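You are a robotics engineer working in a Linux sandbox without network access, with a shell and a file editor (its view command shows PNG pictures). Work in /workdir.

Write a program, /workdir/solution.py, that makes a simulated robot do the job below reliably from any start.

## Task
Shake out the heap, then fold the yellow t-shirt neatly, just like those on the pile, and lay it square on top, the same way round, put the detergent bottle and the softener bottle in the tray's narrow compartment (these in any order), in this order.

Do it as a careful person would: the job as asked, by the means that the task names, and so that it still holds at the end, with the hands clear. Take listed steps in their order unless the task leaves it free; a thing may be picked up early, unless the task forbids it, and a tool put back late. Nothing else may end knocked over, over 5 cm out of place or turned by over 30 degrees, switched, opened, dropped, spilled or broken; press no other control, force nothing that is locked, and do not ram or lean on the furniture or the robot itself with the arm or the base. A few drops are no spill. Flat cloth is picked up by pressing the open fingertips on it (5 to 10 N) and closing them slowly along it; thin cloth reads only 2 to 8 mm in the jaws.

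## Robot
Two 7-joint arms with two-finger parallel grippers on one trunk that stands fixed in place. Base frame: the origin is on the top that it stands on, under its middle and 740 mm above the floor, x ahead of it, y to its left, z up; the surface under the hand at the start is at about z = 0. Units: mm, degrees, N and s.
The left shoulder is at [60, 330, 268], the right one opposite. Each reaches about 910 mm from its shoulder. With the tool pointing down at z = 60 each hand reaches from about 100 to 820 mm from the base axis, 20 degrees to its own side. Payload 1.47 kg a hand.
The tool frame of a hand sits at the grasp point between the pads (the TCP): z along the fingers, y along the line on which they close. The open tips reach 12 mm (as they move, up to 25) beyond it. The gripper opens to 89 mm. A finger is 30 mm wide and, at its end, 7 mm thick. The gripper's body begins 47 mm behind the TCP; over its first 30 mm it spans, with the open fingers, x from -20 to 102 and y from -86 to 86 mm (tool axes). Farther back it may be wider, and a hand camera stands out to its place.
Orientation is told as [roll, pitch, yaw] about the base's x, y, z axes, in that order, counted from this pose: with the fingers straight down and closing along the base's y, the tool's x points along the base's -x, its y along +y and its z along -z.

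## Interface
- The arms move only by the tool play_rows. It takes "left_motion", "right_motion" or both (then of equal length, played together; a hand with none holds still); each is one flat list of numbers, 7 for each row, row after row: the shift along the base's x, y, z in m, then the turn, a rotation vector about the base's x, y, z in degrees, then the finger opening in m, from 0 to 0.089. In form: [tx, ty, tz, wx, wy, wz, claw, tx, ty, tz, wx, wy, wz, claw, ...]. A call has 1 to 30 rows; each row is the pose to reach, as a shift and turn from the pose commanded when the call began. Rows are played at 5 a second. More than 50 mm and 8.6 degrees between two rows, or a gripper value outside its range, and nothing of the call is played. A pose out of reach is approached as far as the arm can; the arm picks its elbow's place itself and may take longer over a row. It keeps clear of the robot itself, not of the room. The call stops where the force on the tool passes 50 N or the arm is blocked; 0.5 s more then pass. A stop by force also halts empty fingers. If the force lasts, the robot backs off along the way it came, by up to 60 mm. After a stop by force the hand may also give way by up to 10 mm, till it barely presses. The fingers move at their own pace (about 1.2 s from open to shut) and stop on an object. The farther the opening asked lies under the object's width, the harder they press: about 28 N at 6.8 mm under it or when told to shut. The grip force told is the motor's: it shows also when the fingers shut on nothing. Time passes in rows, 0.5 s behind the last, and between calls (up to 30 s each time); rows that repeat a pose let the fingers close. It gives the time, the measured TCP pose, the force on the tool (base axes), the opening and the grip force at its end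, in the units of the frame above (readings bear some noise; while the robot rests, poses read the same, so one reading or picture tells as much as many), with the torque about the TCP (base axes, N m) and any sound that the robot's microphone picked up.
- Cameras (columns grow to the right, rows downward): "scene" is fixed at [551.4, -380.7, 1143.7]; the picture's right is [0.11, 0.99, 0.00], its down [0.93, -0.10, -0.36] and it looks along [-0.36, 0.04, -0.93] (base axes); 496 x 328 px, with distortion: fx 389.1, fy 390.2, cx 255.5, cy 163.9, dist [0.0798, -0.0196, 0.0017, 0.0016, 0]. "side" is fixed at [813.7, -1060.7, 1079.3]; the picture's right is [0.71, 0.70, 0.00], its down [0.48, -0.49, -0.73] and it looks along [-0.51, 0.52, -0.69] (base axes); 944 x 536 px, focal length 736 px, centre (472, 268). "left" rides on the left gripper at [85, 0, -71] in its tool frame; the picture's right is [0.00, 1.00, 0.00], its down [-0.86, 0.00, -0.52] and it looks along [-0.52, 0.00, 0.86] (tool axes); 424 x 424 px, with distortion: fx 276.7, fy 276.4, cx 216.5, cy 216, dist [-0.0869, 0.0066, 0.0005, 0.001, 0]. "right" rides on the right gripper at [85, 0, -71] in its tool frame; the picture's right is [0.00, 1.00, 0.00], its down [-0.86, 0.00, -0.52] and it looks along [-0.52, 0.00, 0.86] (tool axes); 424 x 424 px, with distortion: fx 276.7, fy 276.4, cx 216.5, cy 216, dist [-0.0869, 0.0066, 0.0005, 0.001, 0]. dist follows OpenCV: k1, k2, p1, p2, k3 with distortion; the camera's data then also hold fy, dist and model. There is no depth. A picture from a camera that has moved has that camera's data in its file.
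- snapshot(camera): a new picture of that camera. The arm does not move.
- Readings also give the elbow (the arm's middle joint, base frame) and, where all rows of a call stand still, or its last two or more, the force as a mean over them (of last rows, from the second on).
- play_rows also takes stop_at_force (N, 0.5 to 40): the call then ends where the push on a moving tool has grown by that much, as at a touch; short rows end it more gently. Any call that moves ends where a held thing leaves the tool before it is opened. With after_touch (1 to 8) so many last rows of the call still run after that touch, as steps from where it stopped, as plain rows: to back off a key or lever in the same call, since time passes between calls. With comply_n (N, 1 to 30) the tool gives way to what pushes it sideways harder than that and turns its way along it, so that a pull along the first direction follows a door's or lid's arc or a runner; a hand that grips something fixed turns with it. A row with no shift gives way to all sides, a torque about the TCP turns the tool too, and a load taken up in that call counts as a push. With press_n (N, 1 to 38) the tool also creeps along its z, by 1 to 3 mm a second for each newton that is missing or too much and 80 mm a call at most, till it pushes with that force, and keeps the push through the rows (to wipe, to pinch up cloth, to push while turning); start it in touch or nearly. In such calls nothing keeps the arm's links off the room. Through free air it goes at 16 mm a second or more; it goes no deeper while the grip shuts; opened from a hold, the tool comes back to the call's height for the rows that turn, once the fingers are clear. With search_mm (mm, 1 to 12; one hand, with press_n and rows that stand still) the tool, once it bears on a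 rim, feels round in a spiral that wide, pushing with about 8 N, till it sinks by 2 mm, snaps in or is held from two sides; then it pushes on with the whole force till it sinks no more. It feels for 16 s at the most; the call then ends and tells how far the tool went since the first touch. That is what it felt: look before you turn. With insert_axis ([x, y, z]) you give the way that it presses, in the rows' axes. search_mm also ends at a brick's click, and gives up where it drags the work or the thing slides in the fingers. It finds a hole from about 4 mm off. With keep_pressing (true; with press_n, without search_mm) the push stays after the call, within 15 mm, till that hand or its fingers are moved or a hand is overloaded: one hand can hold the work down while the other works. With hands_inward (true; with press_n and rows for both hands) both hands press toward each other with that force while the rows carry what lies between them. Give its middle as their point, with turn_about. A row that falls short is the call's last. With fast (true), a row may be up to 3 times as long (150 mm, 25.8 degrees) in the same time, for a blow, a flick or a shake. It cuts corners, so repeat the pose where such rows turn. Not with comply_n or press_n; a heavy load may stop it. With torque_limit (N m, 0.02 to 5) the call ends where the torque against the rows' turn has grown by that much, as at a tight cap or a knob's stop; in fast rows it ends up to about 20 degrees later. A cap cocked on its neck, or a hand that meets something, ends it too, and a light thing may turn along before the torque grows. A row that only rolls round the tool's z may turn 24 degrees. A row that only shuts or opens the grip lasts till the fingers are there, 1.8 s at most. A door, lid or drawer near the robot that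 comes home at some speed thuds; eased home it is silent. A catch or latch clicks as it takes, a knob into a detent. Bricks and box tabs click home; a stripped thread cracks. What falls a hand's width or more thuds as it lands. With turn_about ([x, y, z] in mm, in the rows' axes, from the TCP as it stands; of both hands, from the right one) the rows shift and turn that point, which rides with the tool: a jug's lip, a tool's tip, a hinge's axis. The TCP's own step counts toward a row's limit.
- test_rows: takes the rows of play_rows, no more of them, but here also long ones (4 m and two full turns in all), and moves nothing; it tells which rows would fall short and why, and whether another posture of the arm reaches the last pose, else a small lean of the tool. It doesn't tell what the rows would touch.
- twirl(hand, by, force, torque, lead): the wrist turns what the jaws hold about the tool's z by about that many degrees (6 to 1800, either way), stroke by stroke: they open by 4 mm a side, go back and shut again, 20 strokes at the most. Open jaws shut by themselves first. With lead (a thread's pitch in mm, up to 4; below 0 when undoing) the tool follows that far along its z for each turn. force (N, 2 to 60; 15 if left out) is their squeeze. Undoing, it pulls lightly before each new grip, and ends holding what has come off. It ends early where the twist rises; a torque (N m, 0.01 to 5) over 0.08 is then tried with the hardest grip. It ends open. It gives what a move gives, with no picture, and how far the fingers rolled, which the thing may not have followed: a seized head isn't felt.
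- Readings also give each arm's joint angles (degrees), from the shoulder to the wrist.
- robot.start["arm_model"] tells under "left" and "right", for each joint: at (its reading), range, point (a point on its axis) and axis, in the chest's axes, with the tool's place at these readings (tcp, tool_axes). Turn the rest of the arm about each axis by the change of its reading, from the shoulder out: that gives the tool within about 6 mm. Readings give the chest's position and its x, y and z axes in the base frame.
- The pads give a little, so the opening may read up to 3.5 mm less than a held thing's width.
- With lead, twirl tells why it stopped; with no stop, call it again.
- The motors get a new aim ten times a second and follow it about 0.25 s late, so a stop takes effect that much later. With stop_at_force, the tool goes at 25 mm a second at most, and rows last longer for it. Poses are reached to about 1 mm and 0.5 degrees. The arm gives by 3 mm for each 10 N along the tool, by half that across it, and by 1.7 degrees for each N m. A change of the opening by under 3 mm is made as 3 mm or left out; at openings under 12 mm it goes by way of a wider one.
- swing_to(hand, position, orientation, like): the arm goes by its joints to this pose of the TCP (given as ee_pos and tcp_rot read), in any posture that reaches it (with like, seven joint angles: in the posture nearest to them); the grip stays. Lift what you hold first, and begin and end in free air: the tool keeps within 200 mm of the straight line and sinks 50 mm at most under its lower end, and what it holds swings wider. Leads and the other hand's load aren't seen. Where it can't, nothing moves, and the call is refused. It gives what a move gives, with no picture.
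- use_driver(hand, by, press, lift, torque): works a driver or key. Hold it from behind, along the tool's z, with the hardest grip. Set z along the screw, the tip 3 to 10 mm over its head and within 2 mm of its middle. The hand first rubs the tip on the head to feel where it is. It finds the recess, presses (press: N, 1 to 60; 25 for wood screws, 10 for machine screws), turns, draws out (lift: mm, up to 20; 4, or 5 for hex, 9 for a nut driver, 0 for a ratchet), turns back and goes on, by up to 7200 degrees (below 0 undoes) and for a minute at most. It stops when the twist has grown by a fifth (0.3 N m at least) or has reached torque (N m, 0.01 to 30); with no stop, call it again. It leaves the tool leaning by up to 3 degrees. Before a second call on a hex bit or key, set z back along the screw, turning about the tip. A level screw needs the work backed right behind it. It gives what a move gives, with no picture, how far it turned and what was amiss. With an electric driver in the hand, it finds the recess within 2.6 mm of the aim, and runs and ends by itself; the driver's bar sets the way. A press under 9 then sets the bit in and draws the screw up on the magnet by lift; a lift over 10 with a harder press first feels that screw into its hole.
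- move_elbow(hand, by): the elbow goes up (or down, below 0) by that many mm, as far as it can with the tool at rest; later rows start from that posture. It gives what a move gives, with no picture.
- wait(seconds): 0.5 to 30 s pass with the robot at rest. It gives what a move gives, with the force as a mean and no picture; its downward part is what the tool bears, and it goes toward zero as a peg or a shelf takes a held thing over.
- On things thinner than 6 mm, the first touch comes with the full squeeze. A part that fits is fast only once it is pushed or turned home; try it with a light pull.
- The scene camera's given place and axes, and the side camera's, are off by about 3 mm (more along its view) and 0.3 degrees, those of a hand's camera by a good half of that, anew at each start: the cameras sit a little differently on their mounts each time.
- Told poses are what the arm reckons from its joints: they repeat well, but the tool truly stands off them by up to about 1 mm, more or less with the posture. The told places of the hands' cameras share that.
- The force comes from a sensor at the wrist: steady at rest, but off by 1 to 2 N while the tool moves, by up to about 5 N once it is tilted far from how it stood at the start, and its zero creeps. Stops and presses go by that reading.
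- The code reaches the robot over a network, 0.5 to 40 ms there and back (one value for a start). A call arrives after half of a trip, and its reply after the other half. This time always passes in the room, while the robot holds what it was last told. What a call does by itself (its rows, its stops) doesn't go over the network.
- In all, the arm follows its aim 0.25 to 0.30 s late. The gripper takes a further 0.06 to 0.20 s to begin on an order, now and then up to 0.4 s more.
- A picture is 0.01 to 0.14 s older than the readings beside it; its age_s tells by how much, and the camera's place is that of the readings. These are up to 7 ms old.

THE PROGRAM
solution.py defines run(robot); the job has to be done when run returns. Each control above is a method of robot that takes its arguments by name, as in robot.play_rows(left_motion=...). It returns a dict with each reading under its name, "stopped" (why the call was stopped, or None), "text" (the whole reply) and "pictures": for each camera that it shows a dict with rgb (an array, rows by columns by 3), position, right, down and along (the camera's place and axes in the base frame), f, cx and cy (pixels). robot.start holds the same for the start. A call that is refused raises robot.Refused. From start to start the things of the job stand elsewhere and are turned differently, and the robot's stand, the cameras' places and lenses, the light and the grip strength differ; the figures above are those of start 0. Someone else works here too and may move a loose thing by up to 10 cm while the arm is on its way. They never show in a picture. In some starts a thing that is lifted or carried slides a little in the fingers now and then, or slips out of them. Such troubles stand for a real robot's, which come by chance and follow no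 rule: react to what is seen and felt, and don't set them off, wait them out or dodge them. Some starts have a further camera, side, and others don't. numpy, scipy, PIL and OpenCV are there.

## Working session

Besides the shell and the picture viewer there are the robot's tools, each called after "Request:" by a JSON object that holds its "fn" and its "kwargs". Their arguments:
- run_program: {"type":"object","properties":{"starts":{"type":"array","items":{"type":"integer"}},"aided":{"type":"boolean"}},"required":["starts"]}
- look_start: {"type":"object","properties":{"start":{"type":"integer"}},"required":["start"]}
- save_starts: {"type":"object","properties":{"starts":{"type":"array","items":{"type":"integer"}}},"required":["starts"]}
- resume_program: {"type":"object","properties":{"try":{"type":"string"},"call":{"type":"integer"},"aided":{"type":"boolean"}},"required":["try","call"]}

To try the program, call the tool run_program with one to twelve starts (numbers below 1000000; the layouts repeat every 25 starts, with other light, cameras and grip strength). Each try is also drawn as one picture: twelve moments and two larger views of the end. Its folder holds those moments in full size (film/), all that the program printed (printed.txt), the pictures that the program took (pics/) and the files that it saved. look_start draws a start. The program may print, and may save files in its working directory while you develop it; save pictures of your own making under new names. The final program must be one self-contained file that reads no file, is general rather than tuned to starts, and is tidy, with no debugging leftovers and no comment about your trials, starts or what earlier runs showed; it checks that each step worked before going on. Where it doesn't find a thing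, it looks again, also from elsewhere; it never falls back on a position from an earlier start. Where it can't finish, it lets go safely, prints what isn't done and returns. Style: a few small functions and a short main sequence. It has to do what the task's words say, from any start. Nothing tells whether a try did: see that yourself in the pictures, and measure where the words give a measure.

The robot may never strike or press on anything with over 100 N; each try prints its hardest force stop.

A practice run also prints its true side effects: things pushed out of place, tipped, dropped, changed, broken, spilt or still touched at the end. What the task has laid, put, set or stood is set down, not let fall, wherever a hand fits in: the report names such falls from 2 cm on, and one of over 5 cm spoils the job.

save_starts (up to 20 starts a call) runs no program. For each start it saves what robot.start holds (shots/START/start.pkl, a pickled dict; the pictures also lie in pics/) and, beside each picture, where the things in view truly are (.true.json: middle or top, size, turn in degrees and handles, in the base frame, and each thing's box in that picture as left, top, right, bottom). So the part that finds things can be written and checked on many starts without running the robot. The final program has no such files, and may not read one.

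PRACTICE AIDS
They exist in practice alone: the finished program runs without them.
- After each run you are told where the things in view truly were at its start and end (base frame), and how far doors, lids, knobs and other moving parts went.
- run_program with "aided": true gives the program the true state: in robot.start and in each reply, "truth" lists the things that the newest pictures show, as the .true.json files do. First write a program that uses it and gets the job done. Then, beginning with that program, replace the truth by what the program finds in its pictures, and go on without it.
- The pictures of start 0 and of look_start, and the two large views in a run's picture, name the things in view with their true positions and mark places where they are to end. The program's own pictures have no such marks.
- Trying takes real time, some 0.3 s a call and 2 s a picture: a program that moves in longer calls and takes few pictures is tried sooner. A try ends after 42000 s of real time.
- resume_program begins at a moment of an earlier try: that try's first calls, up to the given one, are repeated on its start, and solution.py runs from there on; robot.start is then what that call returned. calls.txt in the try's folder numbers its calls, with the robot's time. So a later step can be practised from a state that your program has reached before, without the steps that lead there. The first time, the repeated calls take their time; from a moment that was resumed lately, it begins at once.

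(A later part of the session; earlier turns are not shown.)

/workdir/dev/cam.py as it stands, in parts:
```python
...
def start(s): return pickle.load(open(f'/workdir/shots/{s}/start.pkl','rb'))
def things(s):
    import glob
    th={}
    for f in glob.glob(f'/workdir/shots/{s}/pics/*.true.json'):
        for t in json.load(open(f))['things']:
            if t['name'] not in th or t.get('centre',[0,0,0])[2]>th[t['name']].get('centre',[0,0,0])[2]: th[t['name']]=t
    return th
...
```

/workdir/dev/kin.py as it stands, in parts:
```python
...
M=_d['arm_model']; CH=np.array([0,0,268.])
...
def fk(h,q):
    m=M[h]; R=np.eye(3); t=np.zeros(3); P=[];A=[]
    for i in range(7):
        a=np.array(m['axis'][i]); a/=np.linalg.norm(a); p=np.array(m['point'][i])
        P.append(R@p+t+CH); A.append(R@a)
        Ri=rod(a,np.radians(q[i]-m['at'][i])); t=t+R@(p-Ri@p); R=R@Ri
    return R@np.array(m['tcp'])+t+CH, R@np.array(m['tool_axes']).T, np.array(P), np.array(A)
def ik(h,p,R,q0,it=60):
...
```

View /workdir/dev/v.png

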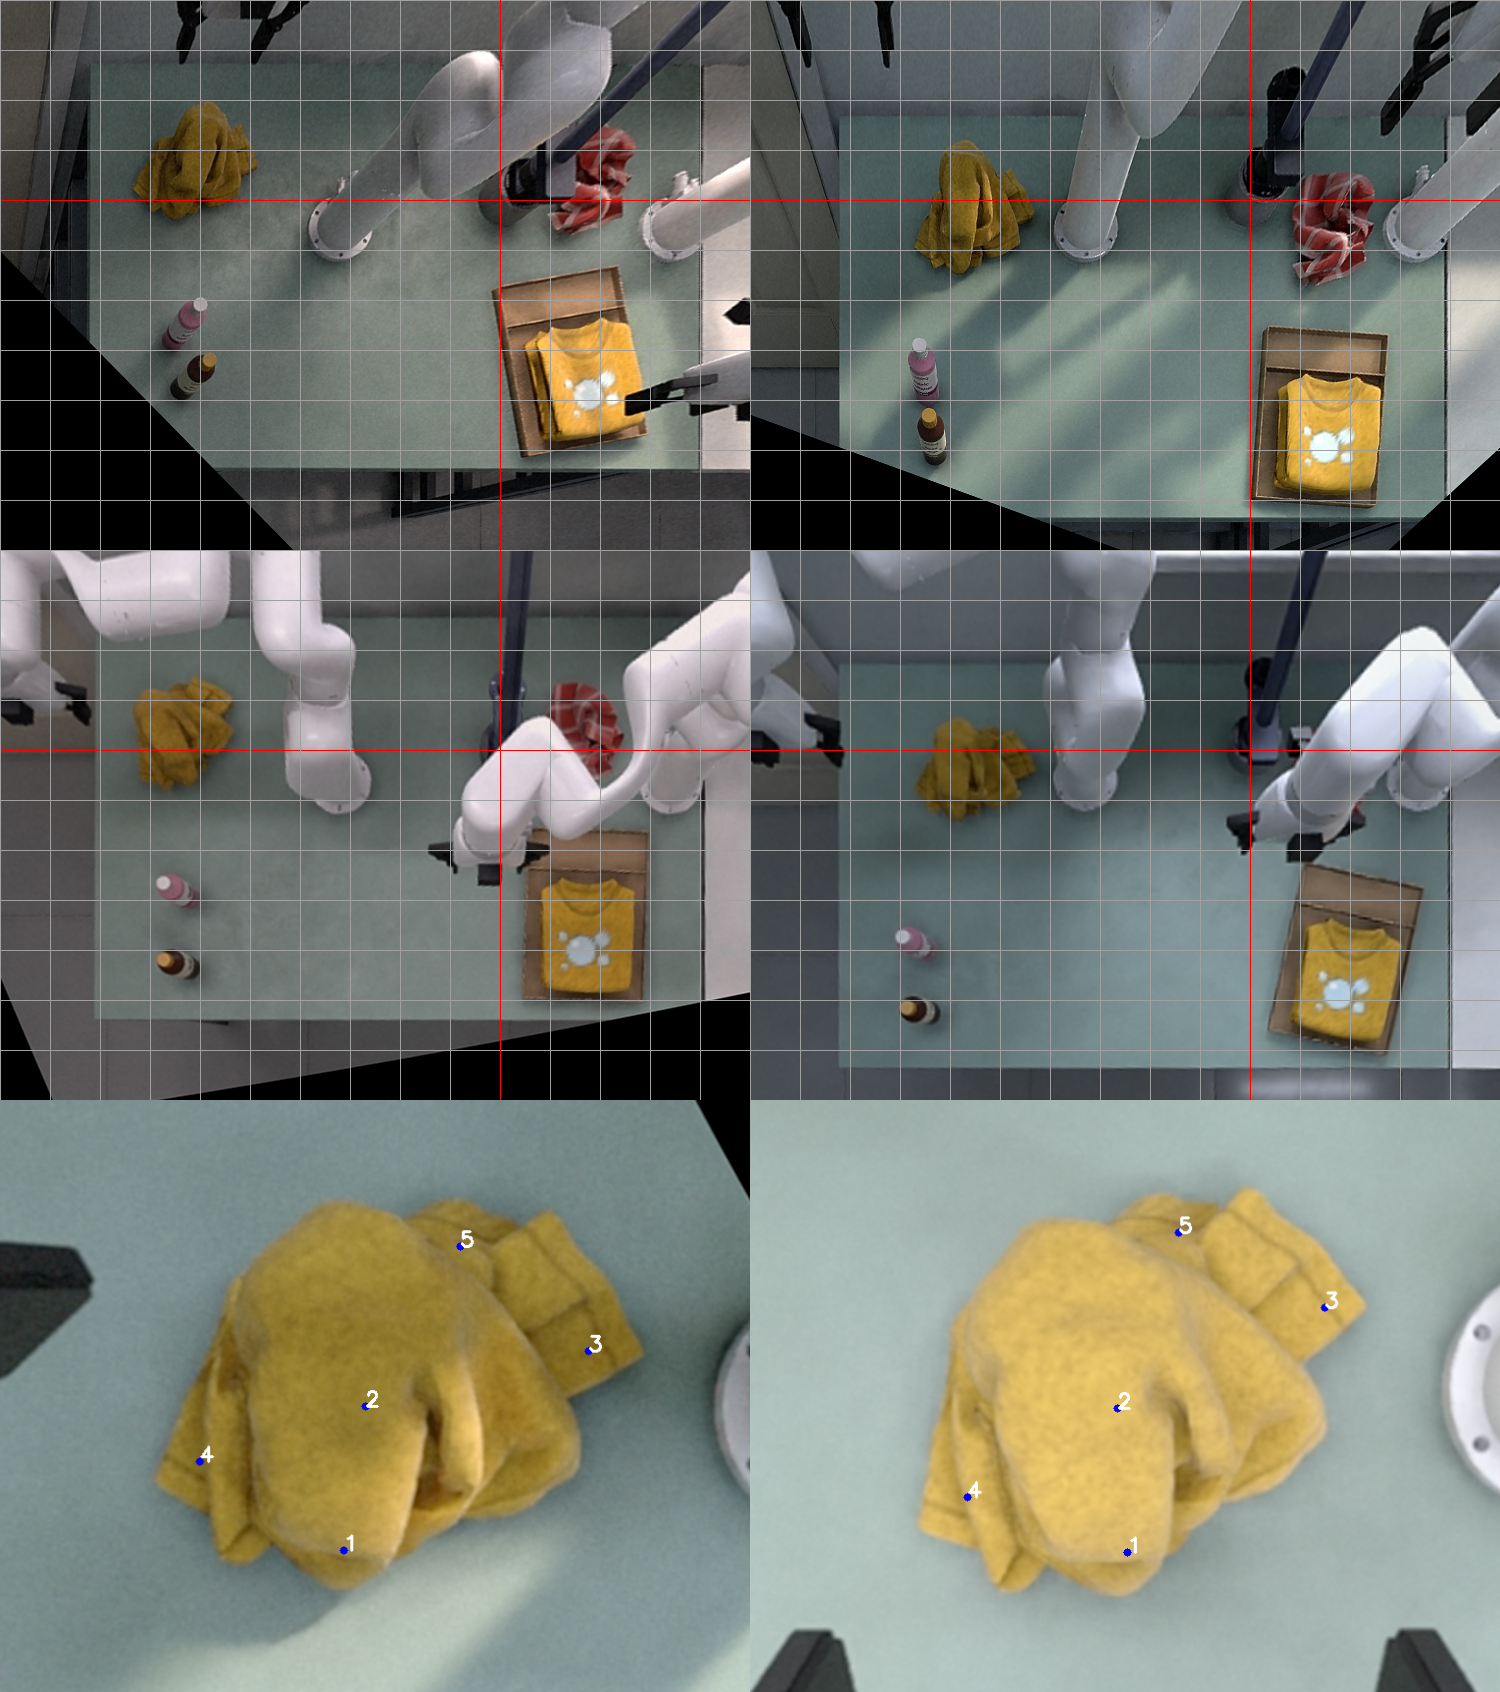

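```bash
cd /workdir; cat > dev/lib1.py <<'E'
import numpy as np, cv2, pickle, time
from scipy.spatial.transform import Rotation as Rot
np.set_printoptions(precision=1, suppress=True, linewidth=200)
R0 = np.diag([-1.0, 1.0, -1.0])
CAM = np.array([85., 0, -71])
BASE = {'left': np.array([60, 330., 0]), 'right': np.array([60, -330., 0])}
HANDS = ('left', 'right')
def V(*a): return np.array(a, float)
def unit(v): return np.asarray(v, float) / (np.linalg.norm(v) + 1e-9)
def azim(v): return np.degrees(np.arctan2(v[1], v[0]))
def dirv(a): return V(np.cos(np.radians(a)), np.sin(np.radians(a)), 0)
def wrap(a): return (a + 180) % 360 - 180
def tip(w): return 12 + np.sqrt(55 ** 2 - (w / 2 - 9) ** 2) - 42
def rpy(r=0, p=0, y=0): return Rot.from_euler('xyz', [r, p, y], degrees=True).as_matrix() @ R0
def tool(yaw, lean=(0, 0)):
    """lean: horizontal vector (deg) toward which the fingers point"""
    return Rot.from_rotvec([lean[1], -lean[0], 0], degrees=True).as_matrix() @ rpy(0, 0, yaw)
def untool(R):
    z = R[:, 2]; a = np.degrees(np.arccos(np.clip(-z[2], -1, 1))); lean = unit(z[:2]) * a
    Y = tool(0, lean) ; M = Rot.from_rotvec([lean[1], -lean[0], 0], degrees=True).as_matrix().T @ R
    return azim(-M[:, 0]), lean
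def neutral(h, p, R=None):
    w = p if R is None else p - 247 * R[:, 2]
    return azim(w - BASE[h]) + 180
def jaw_yaw(h, p, closing, prefer=None):
    n = neutral(h, p) if prefer is None else prefer
    y = azim(closing) + 90
    return n + (y - n + 90) % 180 - 90
LOG = open('log.txt', 'w')
def log(*a): print(*a, file=LOG, flush=True)
class Bot:
    def __init__(s, robot):
        s.r = robot; s.last = dict(robot.start); s.t0 = time.time()
        s.w = {h: s.last[h + '_grip_width'] for h in HANDS}
        s.truth = robot.start.get('truth'); s.n = 0
        for h in s.w:
            if s.w[h] < 14: s.w[h] = 0
            if s.w[h] > 88: s.w[h] = 89
    def pos(s, h): return np.array(s.last[h + '_ee_pos'], float)
    def rot(s, h): return rpy(*s.last[h + '_tcp_rot'])
    def force(s, h): return np.array(s.last[h + '_ft_force'], float)
    def took(s, rep):
        s.last.update(rep)
        if rep.get('stopped'): log('STOP', rep['stopped'])
        for l in rep['text'].split('\n'):
            if not l.startswith(('left', 'right', 'time', 'chest')): log('TEXT', l)
        return rep
    def show(s, tag=''):
        log('TIME', tag, s.last['time'], round(time.time() - s.t0))
        for h in HANDS:
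            log('  ', h[0], s.last[h + '_ee_pos'], s.last[h + '_tcp_rot'], 'F', s.last[h + '_ft_force'], 'w', s.last[h + '_grip_width'], s.last[h + '_finger_force'], 'q', np.round(s.last[h + '_joint angles']).astype(int))
    def play(s, rows, **kw):
        n = max(len(v) for v in rows.values())
        for i in range(0, n, 30):
            args = {}
            for h, v in rows.items():
                v = v + [v[-1]] * (n - len(v))
                p0, Ra = s.pos(h), s.rot(h)
                flat = []
                for p, R, w in v[i:i + 30]:
                    flat += list((p - p0) / 1000) + list(Rot.from_matrix(R @ Ra.T).as_rotvec(degrees=True)) + [min(w, 89) / 1000]
                    s.w[h] = w
                args[h + '_motion'] = [float(x) for x in flat]
            rep = s.took(s.r.play_rows(**args, **kw))
            if rep.get('stopped'): break
        return rep
    def path(s, ways, step=45, turn=8, hold=0):
        def state(h, p, R):
            yaw, lean = untool(R); n = neutral(h, p, R)
            return np.r_[p, n + wrap(yaw - n), lean]
        cur = {h: (s.pos(h), s.rot(h), s.w[h]) for h in ways}
        rows = {h: [] for h in ways}
        for k in range(max(len(v) for v in ways.values())):
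            seg = {}; n = 1
            for h, v in ways.items():
                p, R, w = v[min(k, len(v) - 1)]
                p = cur[h][0] if p is None else np.array(p, float)
                R = cur[h][1] if R is None else R
                w = cur[h][2] if w is None else w
                a, b = state(h, *cur[h][:2]), state(h, p, R)
                da = neutral(h, p, R) - neutral(h, *cur[h][:2]); b[3] -= da - wrap(da)
                seg[h] = a, b; cur[h] = (p, R, w)
                n = max(n, int(np.ceil(np.linalg.norm((b - a)[:3]) / step)), int(np.ceil(np.linalg.norm((b - a)[3:]) / turn)))
            while True:
                new = {h: [a + (b - a) * i / n for i in range(n + 1)] for h, (a, b) in seg.items()}
                new = {h: [(x[:3], tool(x[3], x[4:]), cur[h][2]) for x in v] for h, v in new.items()}
                worst = max(np.degrees(Rot.from_matrix(u[1] @ w[1].T).magnitude()) for v in new.values() for u, w in zip(v, v[1:]))
                if worst <= turn + 1e-6: break
                n += 1
            for h in ways: rows[h] += new[h][1:]
        for h in ways: rows[h] += [rows[h][-1]] * hold
        return rows
    def go(s, step=None, turn=None, hold=0, left=None, right=None, **kw):
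        ways = {h: v for h, v in (('left', left), ('right', right)) if v}
        step = step or 45; turn = turn or 8
        if step > 48 or turn > 8.3: kw['fast'] = True
        return s.play(s.path(ways, step, turn, hold), **kw)
    def snap(s, cam, name=None):
        rep = s.r.snapshot(camera=cam)
        pic = rep['pictures'][cam]
        if 'truth' in rep:
            for t in rep['truth']:
                if t['name'] == 'yellow t-shirt':
                    s.shirt = t
                    log('TRUTH', name, np.array(t['own_corners'] + [t['neck']]).astype(int).tolist(), t['lies_open'], t['top_z'])
        if name:
            pickle.dump((pic, rep.get('truth')), open(name + '.pkl', 'wb'))
        return pic
    def view(s, eye, az, down, w=None):
        R = rpy(0, down - 59, az)
        return (np.array(eye, float) - R @ CAM, R, w)
    def pinch(s, hands, ws=(0,), n=7, pre=1):
        s.play({h: [(s.pos(h), s.rot(h), w) for w in [s.w[h]] * pre + list(ws)] for h in hands}, press_n=n)
def truth(robot, name):
    return [t for t in robot.start['truth'] if t['name'] == name][0]
STARTS = {(-52,-624):0,(-12,-678):1,(-25,-558):2,(37,-564):3,(72,-638):4,(66,-649):5,(44,-648):6,(91,-563):7,(52,-559):8,(-62,-656):9,(-60,-575):10,(-34,-647):11,(67,-582):12,(64,-555):13,(50,-668):14,(-14,-550):15,(104,-542):16,(-13,-577):17,(-50,-646):18,(48,-555):19,(121,-663):20,(1,-673):21,(-52,-649):22,(39,-615):23,(145,-657):24}
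def which(robot):
    c = truth(robot, 'yellow t-shirt')['centre']
    return STARTS[min(STARTS, key=lambda k: np.hypot(k[0] - c[0], k[1] - c[1]))]
E
cat > dev/e3.py <<'E'
def run(robot):
    b = Bot(robot); k = which(robot)
    sh = truth(robot, 'yellow t-shirt')
    c = np.array(sh['centre']); oc = np.array(sh['own_corners']); c[2]=0; oc[:,2]=0
    second = [2, 2, 0, 1][k % 4]      # other sleeve, own hem, diagonal hem
    hyaw = [120, 180, 240][k % 3]
    log('variant', second, hyaw)
    b.go(step=90, turn=20, right=[b.view([c[0] + 60, c[1]-30, 350], 150, 75)], left=[([400, 130, 400], tool(150), 89), b.view([380,150,480],270,40)])
    b.snap('right', 'heap')
    d = unit(c - oc[3]); p = oc[3] - 8 * d
    R = tool(jaw_yaw('right', p, d))
    b.go(step=90, turn=20, right=[(p + V(0, 0, 130), R, 40)])
    b.go(right=[(p + V(0, 0, tip(40) + 3), R, 40)]); b.show('down')
    b.pinch(['right'], ws=(20, 0) if k < 6 else (0,)); b.show('pinched')
    b.go(step=80, turn=12, right=[(p + V(60, 0, 300), None, 0), ([300, -560, 560], tool(150, (15, -10)), 0), ([380, -330, 600], tool(hyaw, (15, 0)), 0)]); b.show('lifted')
    P = b.pos('right'); R = b.rot('right')
    b.play({'right': [(P + V(0, 0, dz), R, 0) for dz in (-110, -110, 0, 0, -110, -110, 0, 0)]}, fast=True); b.show('shaken')
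    b.snap('left', 'hang')
    b.go(step=60, turn=10, right=[([340, -70, 520], tool(hyaw + 20), 0), ([340, -70, 440], None, 0), ([340, -230, 230], None, 0), ([340, -490, 60], None, 0)], left=[b.view([300, 250, 500], 270, 50)]); b.show('dragged')
    b.go(step=90, turn=20, left=[b.view([340, -170, 430], 100, 100)]); b.show('viewed')
    b.snap('left', 'drag'); b.snap('side', 'drag_side')
    oc = np.array(b.shirt['own_corners']); p = oc[second].copy(); p[2] = 0
    d = dirv(0) if second != 0 else dirv(90)
    R = tool(jaw_yaw('left', p, d))
    b.go(step=90, turn=20, left=[(p + V(0, 0, 110), R, 40)])
    b.go(left=[(p + V(0, 0, tip(40) + 3), R, 40)]); b.show('down2')
    b.pinch(['left'], ws=(20, 0) if k < 6 else (0,)); b.show('pinched2')
    span = {2: 390, 0: 250, 1: 390}[second]
    m = V(380, -250, 440); e = V(0, 1, 0)
    b.go(step=60, left=[(m + e * span / 2, None, 0)], right=[(m - e * span / 2, None, 0)]); b.show('up')
    for i in range(5):
        f = (b.force('right') - b.force('left'))[1] / 2
        log('span', span, f)
        if f > 2: break
        span += 16
        b.go(left=[(m + e * span / 2, None, 0)], right=[(m - e * span / 2, None, 0)])
    span -= 8
    P = {'left': m + e * span / 2, 'right': m - e * span / 2}
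    b.snap('side', 'two_side')
    b.play({h: [(P[h] + V(dx, 0, 0), b.rot(h), 0) for dx in (70, 70, -50, -50, 70, 70, 0, 0)] for h in HANDS}, fast=True); b.show('shaken2')
    b.snap('side', 'two_side2'); b.snap('scene', 'two_scene')
    way = [(170, 400), (170, 330), (300, 170), (490, 35)]
    b.go(step=60, **{h: [([x, P[h][1], z], None, 0) for x, z in way] for h in HANDS}) if 0 else None
    way = [(520, 420), (520, 330), (400, 170), (210, 32)]
    b.go(step=60, **{h: [([x, P[h][1], z], None, 0) for x, z in way] for h in HANDS}); b.show('laid')
    b.go(**{h: [(None, None, 45), (b.pos(h) + V(0, 0, 120), None, 45)] for h in HANDS}); b.show('free')
    b.go(step=90, turn=20, left=[([350, 150, 350], None, 89)], right=[b.view([400, -260, 520], 180, 85, 89)])
    b.snap('right', 'flat'); b.snap('side', 'flat_side'); b.show('end')
E
cat dev/lib1.py dev/e3.py > solution.py
cat > dev/fake.py <<'E'
"""Kinematics-only stand-in for the robot: checks row limits, reach and elbow clearance."""
import sys, os, pickle, json, numpy as np
sys.path.insert(0,'/workdir/dev')
import kin, cam
from scipy.spatial.transform import Rotation as Rot
class Refused(Exception): pass
class Fake:
    Refused=Refused
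    def __init__(s,k,shirt=None):
        s.start=cam.start(k); s.start['truth']=list(cam.things(k).values()); s.t=0; s.n=0
        s.q={h:np.array(s.start[h+'_joint angles']) for h in ('left','right')}
        s.w={h:89. for h in s.q}; s.pose={h:kin.fk(h,s.q[h])[:2] for h in s.q}; s.shirt=shirt
    def read(s):
        d={'time':round(s.t,1),'stopped':None,'text':'time','pictures':{}}
        for h in s.q:
            p,R=s.pose[h]
            d.update({h+'_ee_pos':p.round(1).tolist(),h+'_tcp_rot':Rot.from_matrix(R@kin.R0.T).as_euler('xyz',degrees=True).round(1).tolist(),h+'_ft_force':[0,0,0],h+'_grip_width':max(s.w[h],5),h+'_finger_force':0,h+'_joint angles':s.q[h].round(1).tolist()})
        return d
    def snapshot(s,camera):
        d=s.read(); d['pictures']={camera:s.start['pictures'][camera]}; d['truth']=s.start['truth']
        if s.shirt: d['truth']=[dict(t,**s.shirt) if t['name']=='yellow t-shirt' else t for t in d['truth']]
        return d
    def wait(s,seconds): s.t+=seconds; return s.read()
    def play_rows(s,left_motion=None,right_motion=None,fast=False,**kw):
        s.n+=1; k=3 if fast else 1; W={}
        for h,m in (('left',left_motion),('right',right_motion)):
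            if m is None: continue
            m=np.array(m).reshape(-1,7); p0,R0=s.pose[h]; pp,RR=p0,R0; msg={}
            assert len(m)<=30
            for i,r in enumerate(m):
                p=p0+r[:3]*1000; R=Rot.from_rotvec(r[3:6],degrees=True).as_matrix()@R0
                a=np.degrees(Rot.from_matrix(R@RR.T).magnitude())
                if np.linalg.norm(p-pp)>50*k or a>8.6*k: msg['row']=(i,np.linalg.norm(p-pp),a)
                s.q[h],e,ea,P=kin.ik(h,p,R,s.q[h],it=12); pp,RR=p,R; s.w[h]=r[6]*1000
                if e>4 or ea>2: msg['short']=(i,p.round(),round(e),round(ea),s.q[h].round())
                if P[3][0]<-60 or s.q[h][1]<-42: msg['elbow']=(i,p.round(),P[3].round(),s.q[h].round())
                if abs(s.q[h][6])>165 or s.q[h][3]>176: msg['limit']=(i,p.round(),s.q[h].round())
            s.pose[h]=(pp,RR); n=len(m)
            for a,b in msg.items(): print('call',s.n,h,a,*b)
        s.t+=n*.2+.5+(1.5 if 'press_n' in kw else 0)
        return s.read()
if __name__=='__main__':
    os.makedirs('/tmp/f',exist_ok=True); os.chdir('/tmp/f'); np.set_printoptions(suppress=True,linewidth=200)
    g={}; exec(open('/workdir/solution.py').read(),g)
    sh=json.loads(os.environ.get('SHIRT','null'))
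    for k in map(int,sys.argv[1:]):
        f=Fake(k,sh); print('start',k); g['run'](f); print('  time',round(f.t),'calls',f.n)
E
SHIRT='{"own_corners":[[380,-220,0],[340,-70,0],[300,-80,0],[340,-490,60]]}' python3 dev/fake.py 0 1 2 3 7 10
```

```text
start 0
call 7 right elbow 13 [ 340. -317.  173.] [ -64. -367.  536.] [ 13. -36. -10. 158.  -7.  58.  48.]
call 19 right limit 12 [ 210. -481.   32.] [-41. -26.  -7. 180.  -7.  26.  -1.]
call 20 right limit 1 [ 210. -481.   72.] [-42. -39.  -5. 179.  -4.  41.  -2.]
call 20 right elbow 3 [ 210. -481.  152.] [ -91. -194.  485.] [-43. -53.  -3. 170.  -2.  63.  -3.]
call 21 right elbow 4 [ 355. -260.  419.] [-147. -276.  476.] [-11. -56.  15. 135.  13.  74.  -0.]
  time 40 calls 21
start 1
call 7 right elbow 13 [ 340. -317.  173.] [ -64. -369.  536.] [ 13. -36. -10. 158.  -7.  58. -11.]
call 19 right limit 12 [ 210. -481.   32.] [-41. -26.  -8. 180.  -8.  26. -61.]
call 20 right limit 1 [ 210. -481.   72.] [-42. -39.  -5. 179.  -4.  41. -62.]
call 20 right elbow 3 [ 210. -481.  152.] [ -91. -193.  485.] [-43. -53.  -3. 170.  -2.  63. -63.]
call 21 right elbow 4 [ 355. -260.  419.] [-134. -204.  456.] [-28. -60.  22. 134.  25.  78. -12.]
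  time 40 calls 21
start 2
call 1 right elbow 14 [ -19. -557.  259.] [ 111. -140.  492.] [-108.  -51.  -12.  153.    7.   77.  -87.]
call 2 right elbow 1 [  -8. -584.  222.] [ 137. -180.  514.] [-117.  -45.    2.  155.   14.   69.  -54.]
call 6 right elbow 5 [ 380. -330.  490.] [ -64. -309.  538.] [ -8. -35.   4. 109.   3.  91. -63.]
call 7 right elbow 13 [ 340. -317.  173.] [ -64. -371.  536.] [ 14. -36. -11. 158.  -7.  58. -71.]
call 18 left short 7 [380. -89. 440.] 63 15 [ 52.  58.  -1.  -3.   1. 139.  53.]
call 19 left short 2 [520. -89. 420.] 27 0 [ 43.  45.  -0.  20.   0. 115.  43.]
call 19 right elbow 12 [ 210. -411.   32.] [-110. -251.  499.] [ -27.  -49.   -6.  181.   -7.   39. -105.]
call 19 right limit 12 [ 210. -411.   32.] [ -27.  -49.   -6.  181.   -7.   39. -105.]
call 19 right short 12 [ 210. -411.   32.] 89 9 [ -27.  -49.   -6.  181.   -7.   39. -105.]
call 20 right short 2 [ 210. -411.  112.] 5 1 [ -26.  -67.   -3.  181.   -3.   65. -106.]
call 20 right elbow 3 [ 210. -411.  152.] [-171. -219.  420.] [ -26.  -70.   -2.  176.   -2.   74. -106.]
call 20 right limit 2 [ 210. -411.  112.] [ -26.  -67.   -3.  181.   -3.   65. -106.]
call 21 right elbow 4 [ 355. -260.  419.] [-123. -175.  445.] [-35. -63.  24. 133.  30.  81. -17.]
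  time 41 calls 21
start 3
call 1 right elbow 14 [  43. -563.  259.] [  55. -109.  467.] [-92. -58. -13. 156.   4.  75. -70.]
call 2 right elbow 2 [  63. -602.  203.] [ 102. -169.  515.] [-103.  -44.    6.  158.   14.   63.  -23.]
call 7 right elbow 13 [ 340. -317.  173.] [ -64. -368.  536.] [ 13. -36. -10. 158.  -7.  58.  49.]
call 19 right limit 12 [ 210. -481.   32.] [-41. -26.  -7. 180.  -8.  26.  -0.]
call 20 right limit 1 [ 210. -481.   72.] [-42. -39.  -5. 179.  -5.  41.  -2.]
call 20 right elbow 3 [ 210. -481.  152.] [ -91. -193.  485.] [-43. -53.  -3. 170.  -2.  63.  -3.]
call 21 right elbow 4 [ 355. -260.  419.] [-147. -277.  476.] [-11. -56.  15. 135.  13.  74.   0.]
  time 40 calls 21
start 7
call 1 right elbow 14 [  98. -562.  258.] [  31. -103.  458.] [-84. -60.  -7. 158.   8.  73. -60.]
call 2 right elbow 2 [ 104. -606.  203.] [  88. -168.  516.] [-97. -44.   9. 158.  16.  61.  -8.]
call 6 right elbow 5 [ 380. -330.  490.] [ -62. -295.  537.] [-13. -35.   7. 108.   6.  92.  -6.]
call 7 right elbow 13 [ 340. -317.  173.] [ -64. -370.  536.] [ 14. -36. -10. 157.  -7.  58. -11.]
call 19 right limit 12 [ 210. -481.   32.] [-41. -26.  -7. 180.  -8.  26. -60.]
call 20 right limit 1 [ 210. -481.   72.] [-42. -39.  -5. 179.  -5.  41. -62.]
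call 20 right elbow 3 [ 210. -481.  152.] [ -91. -194.  485.] [-43. -53.  -3. 170.  -2.  63. -63.]
call 21 right elbow 4 [ 355. -260.  419.] [-134. -205.  456.] [-28. -60.  22. 134.  25.  78. -12.]
  time 40 calls 21
start 10
call 1 right elbow 14 [ -54. -574.  258.] [ 123. -184.  520.] [-117.  -42.   -9.  148.   10.   75.  -96.]
call 7 right elbow 13 [ 340. -317.  173.] [ -64. -369.  536.] [ 13. -36. -10. 157.  -7.  58. -11.]
call 18 left short 3 [330. -89. 440.] 107 30 [ 56.  64.  -2.  -3.   3. 149.  58.]
call 19 left short 2 [520. -89. 420.] 27 0 [ 43.  42.  -2.  26.   1. 112.  42.]
call 19 right elbow 12 [ 210. -411.   32.] [-109. -251.  500.] [-27. -49.  -6. 181.  -7.  39. -45.]
call 19 right limit 12 [ 210. -411.   32.] [-27. -49.  -6. 181.  -7.  39. -45.]
call 19 right short 12 [ 210. -411.   32.] 88 9 [-27. -49.  -6. 181.  -7.  39. -45.]
call 20 right short 2 [ 210. -411.  112.] 5 1 [-26. -67.  -3. 181.  -3.  65. -46.]
call 20 right elbow 3 [ 210. -411.  152.] [-171. -219.  420.] [-26. -69.  -2. 176.  -2.  74. -46.]
call 20 right limit 2 [ 210. -411.  112.] [-26. -67.  -3. 181.  -3.  65. -46.]
call 21 right elbow 3 [ 355. -260.  419.] [-144. -249.  469.] [-17. -57.  18. 134.  17.  75.  -5.]
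  time 39 calls 21
```

```bash
cd /workdir; cat >> dev/lib1.py <<'E'
def lean_for(h, p):
    rad = (np.array(p, float) - BASE[h])[:2]; r = np.linalg.norm(rad)
    for a in sorted(range(-50, 80, 2), key=abs):
        s, c = np.sin(np.radians(a)), np.cos(np.radians(a))
        w = V(r - 247 * s - 76 * c, p[2] + 247 * c - 76 * s - 268); d = np.linalg.norm(w)
        if not 185 < d < 628: continue
        elbow = 298 * np.cos(np.arctan2(w[1], w[0]) + np.arccos((298 ** 2 + d * d - 351 ** 2) / (596 * d)))
        if elbow * max(abs(rad[0]) / r, 0.6) > -85: return unit(rad) * a
    return unit(rad) * (70 if r > 400 else -40)
def at(h, p, yaw=None, w=None):
    p = np.array(p, float)
    return (p, tool(neutral(h, p) if yaw is None else yaw, lean_for(h, p)), w)
E
python3 - <<'E'
s=open('/workdir/dev/e3.py').read()
s=s.replace("right=[b.view([c[0] + 60, c[1]-30, 350], 150, 75)]","right=[b.view([c[0] + 60, c[1]-110, 350], 120, 70)]")
s=s.replace("([300, -560, 560], tool(150, (15, -10)), 0), ([380, -330, 600], tool(hyaw, (15, 0)), 0)","at('right',[300, -580, 560],150,0), at('right',[400, -330, 600], hyaw, 0)")
s=s.replace("([340, -70, 520], tool(hyaw + 20), 0), ([340, -70, 440], None, 0), ([340, -230, 230], None, 0), ([340, -490, 60], None, 0)","*[at('right',q,hyaw+20,0) for q in ([360,-70,520],[360,-70,440],[360,-230,230],[360,-490,60])]")
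s=s.replace("b.view([340, -170, 430], 100, 100)","b.view([350, -130, 420], 110, 105)")
s=s.replace("m = V(380, -250, 440); e = V(0, 1, 0)","m = V(400, -230, 420); e = V(0, 1, 0); Y={h:untool(b.rot(h))[0] for h in HANDS}")
s=s.replace("left=[(m + e * span / 2, None, 0)], right=[(m - e * span / 2, None, 0)]","left=[at('left',m + e * span / 2, Y['left'], 0)], right=[at('right',m - e * span / 2, Y['right'], 0)]")
s=s.replace("""    way = [(170, 400), (170, 330), (300, 170), (490, 35)]
    b.go(step=60, **{h: [([x, P[h][1], z], None, 0) for x, z in way] for h in HANDS}) if 0 else None
""","")
s=s.replace("([x, P[h][1], z], None, 0)","at(h,[x, P[h][1], z], Y[h], 0)")
s=s.replace("(b.pos(h) + V(0, 0, 120), None, 45)","at(h,b.pos(h) + V(40, 0, 120), Y[h], 45)")
s=s.replace("right=[b.view([400, -260, 520], 180, 85, 89)]","right=[at('right',[420,-330,300]),b.view([520, -240, 520], 180, 72, 89)]")
open('/workdir/dev/e3.py','w').write(s)
E
cat dev/lib1.py dev/e3.py > solution.py
SHIRT='{"own_corners":[[380,-220,0],[340,-70,0],[300,-80,0],[340,-490,60]]}' python3 dev/fake.py 0 1 2 3 7 10
```

```text
start 0
  time 40 calls 21
start 1
  time 39 calls 21
start 2
call 1 right elbow 14 [   0. -608.  265.] [  84. -155.  507.] [-100.  -47.   -7.  151.    3.   68.  -46.]
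call 2 right elbow 0 [   4. -616.  238.] [  99. -176.  520.] [-105.  -42.   -1.  153.    6.   64.  -29.]
  time 41 calls 21
start 3
call 1 right elbow 14 [  62. -614.  264.] [  40. -147.  502.] [-86. -48.  -7. 152.   1.  66. -31.]
call 2 right elbow 0 [  67. -622.  237.] [  59. -165.  516.] [-90. -44.  -1. 154.   4.  62. -15.]
  time 39 calls 21
start 7
call 1 right elbow 14 [ 117. -613.  264.] [  19. -153.  504.] [-78. -48.  -3. 152.   2.  65. -21.]
call 2 right elbow 0 [ 116. -621.  242.] [  40. -167.  517.] [-83. -44.   1. 153.   5.  62.  -6.]
  time 39 calls 21
start 10
  time 39 calls 21
```

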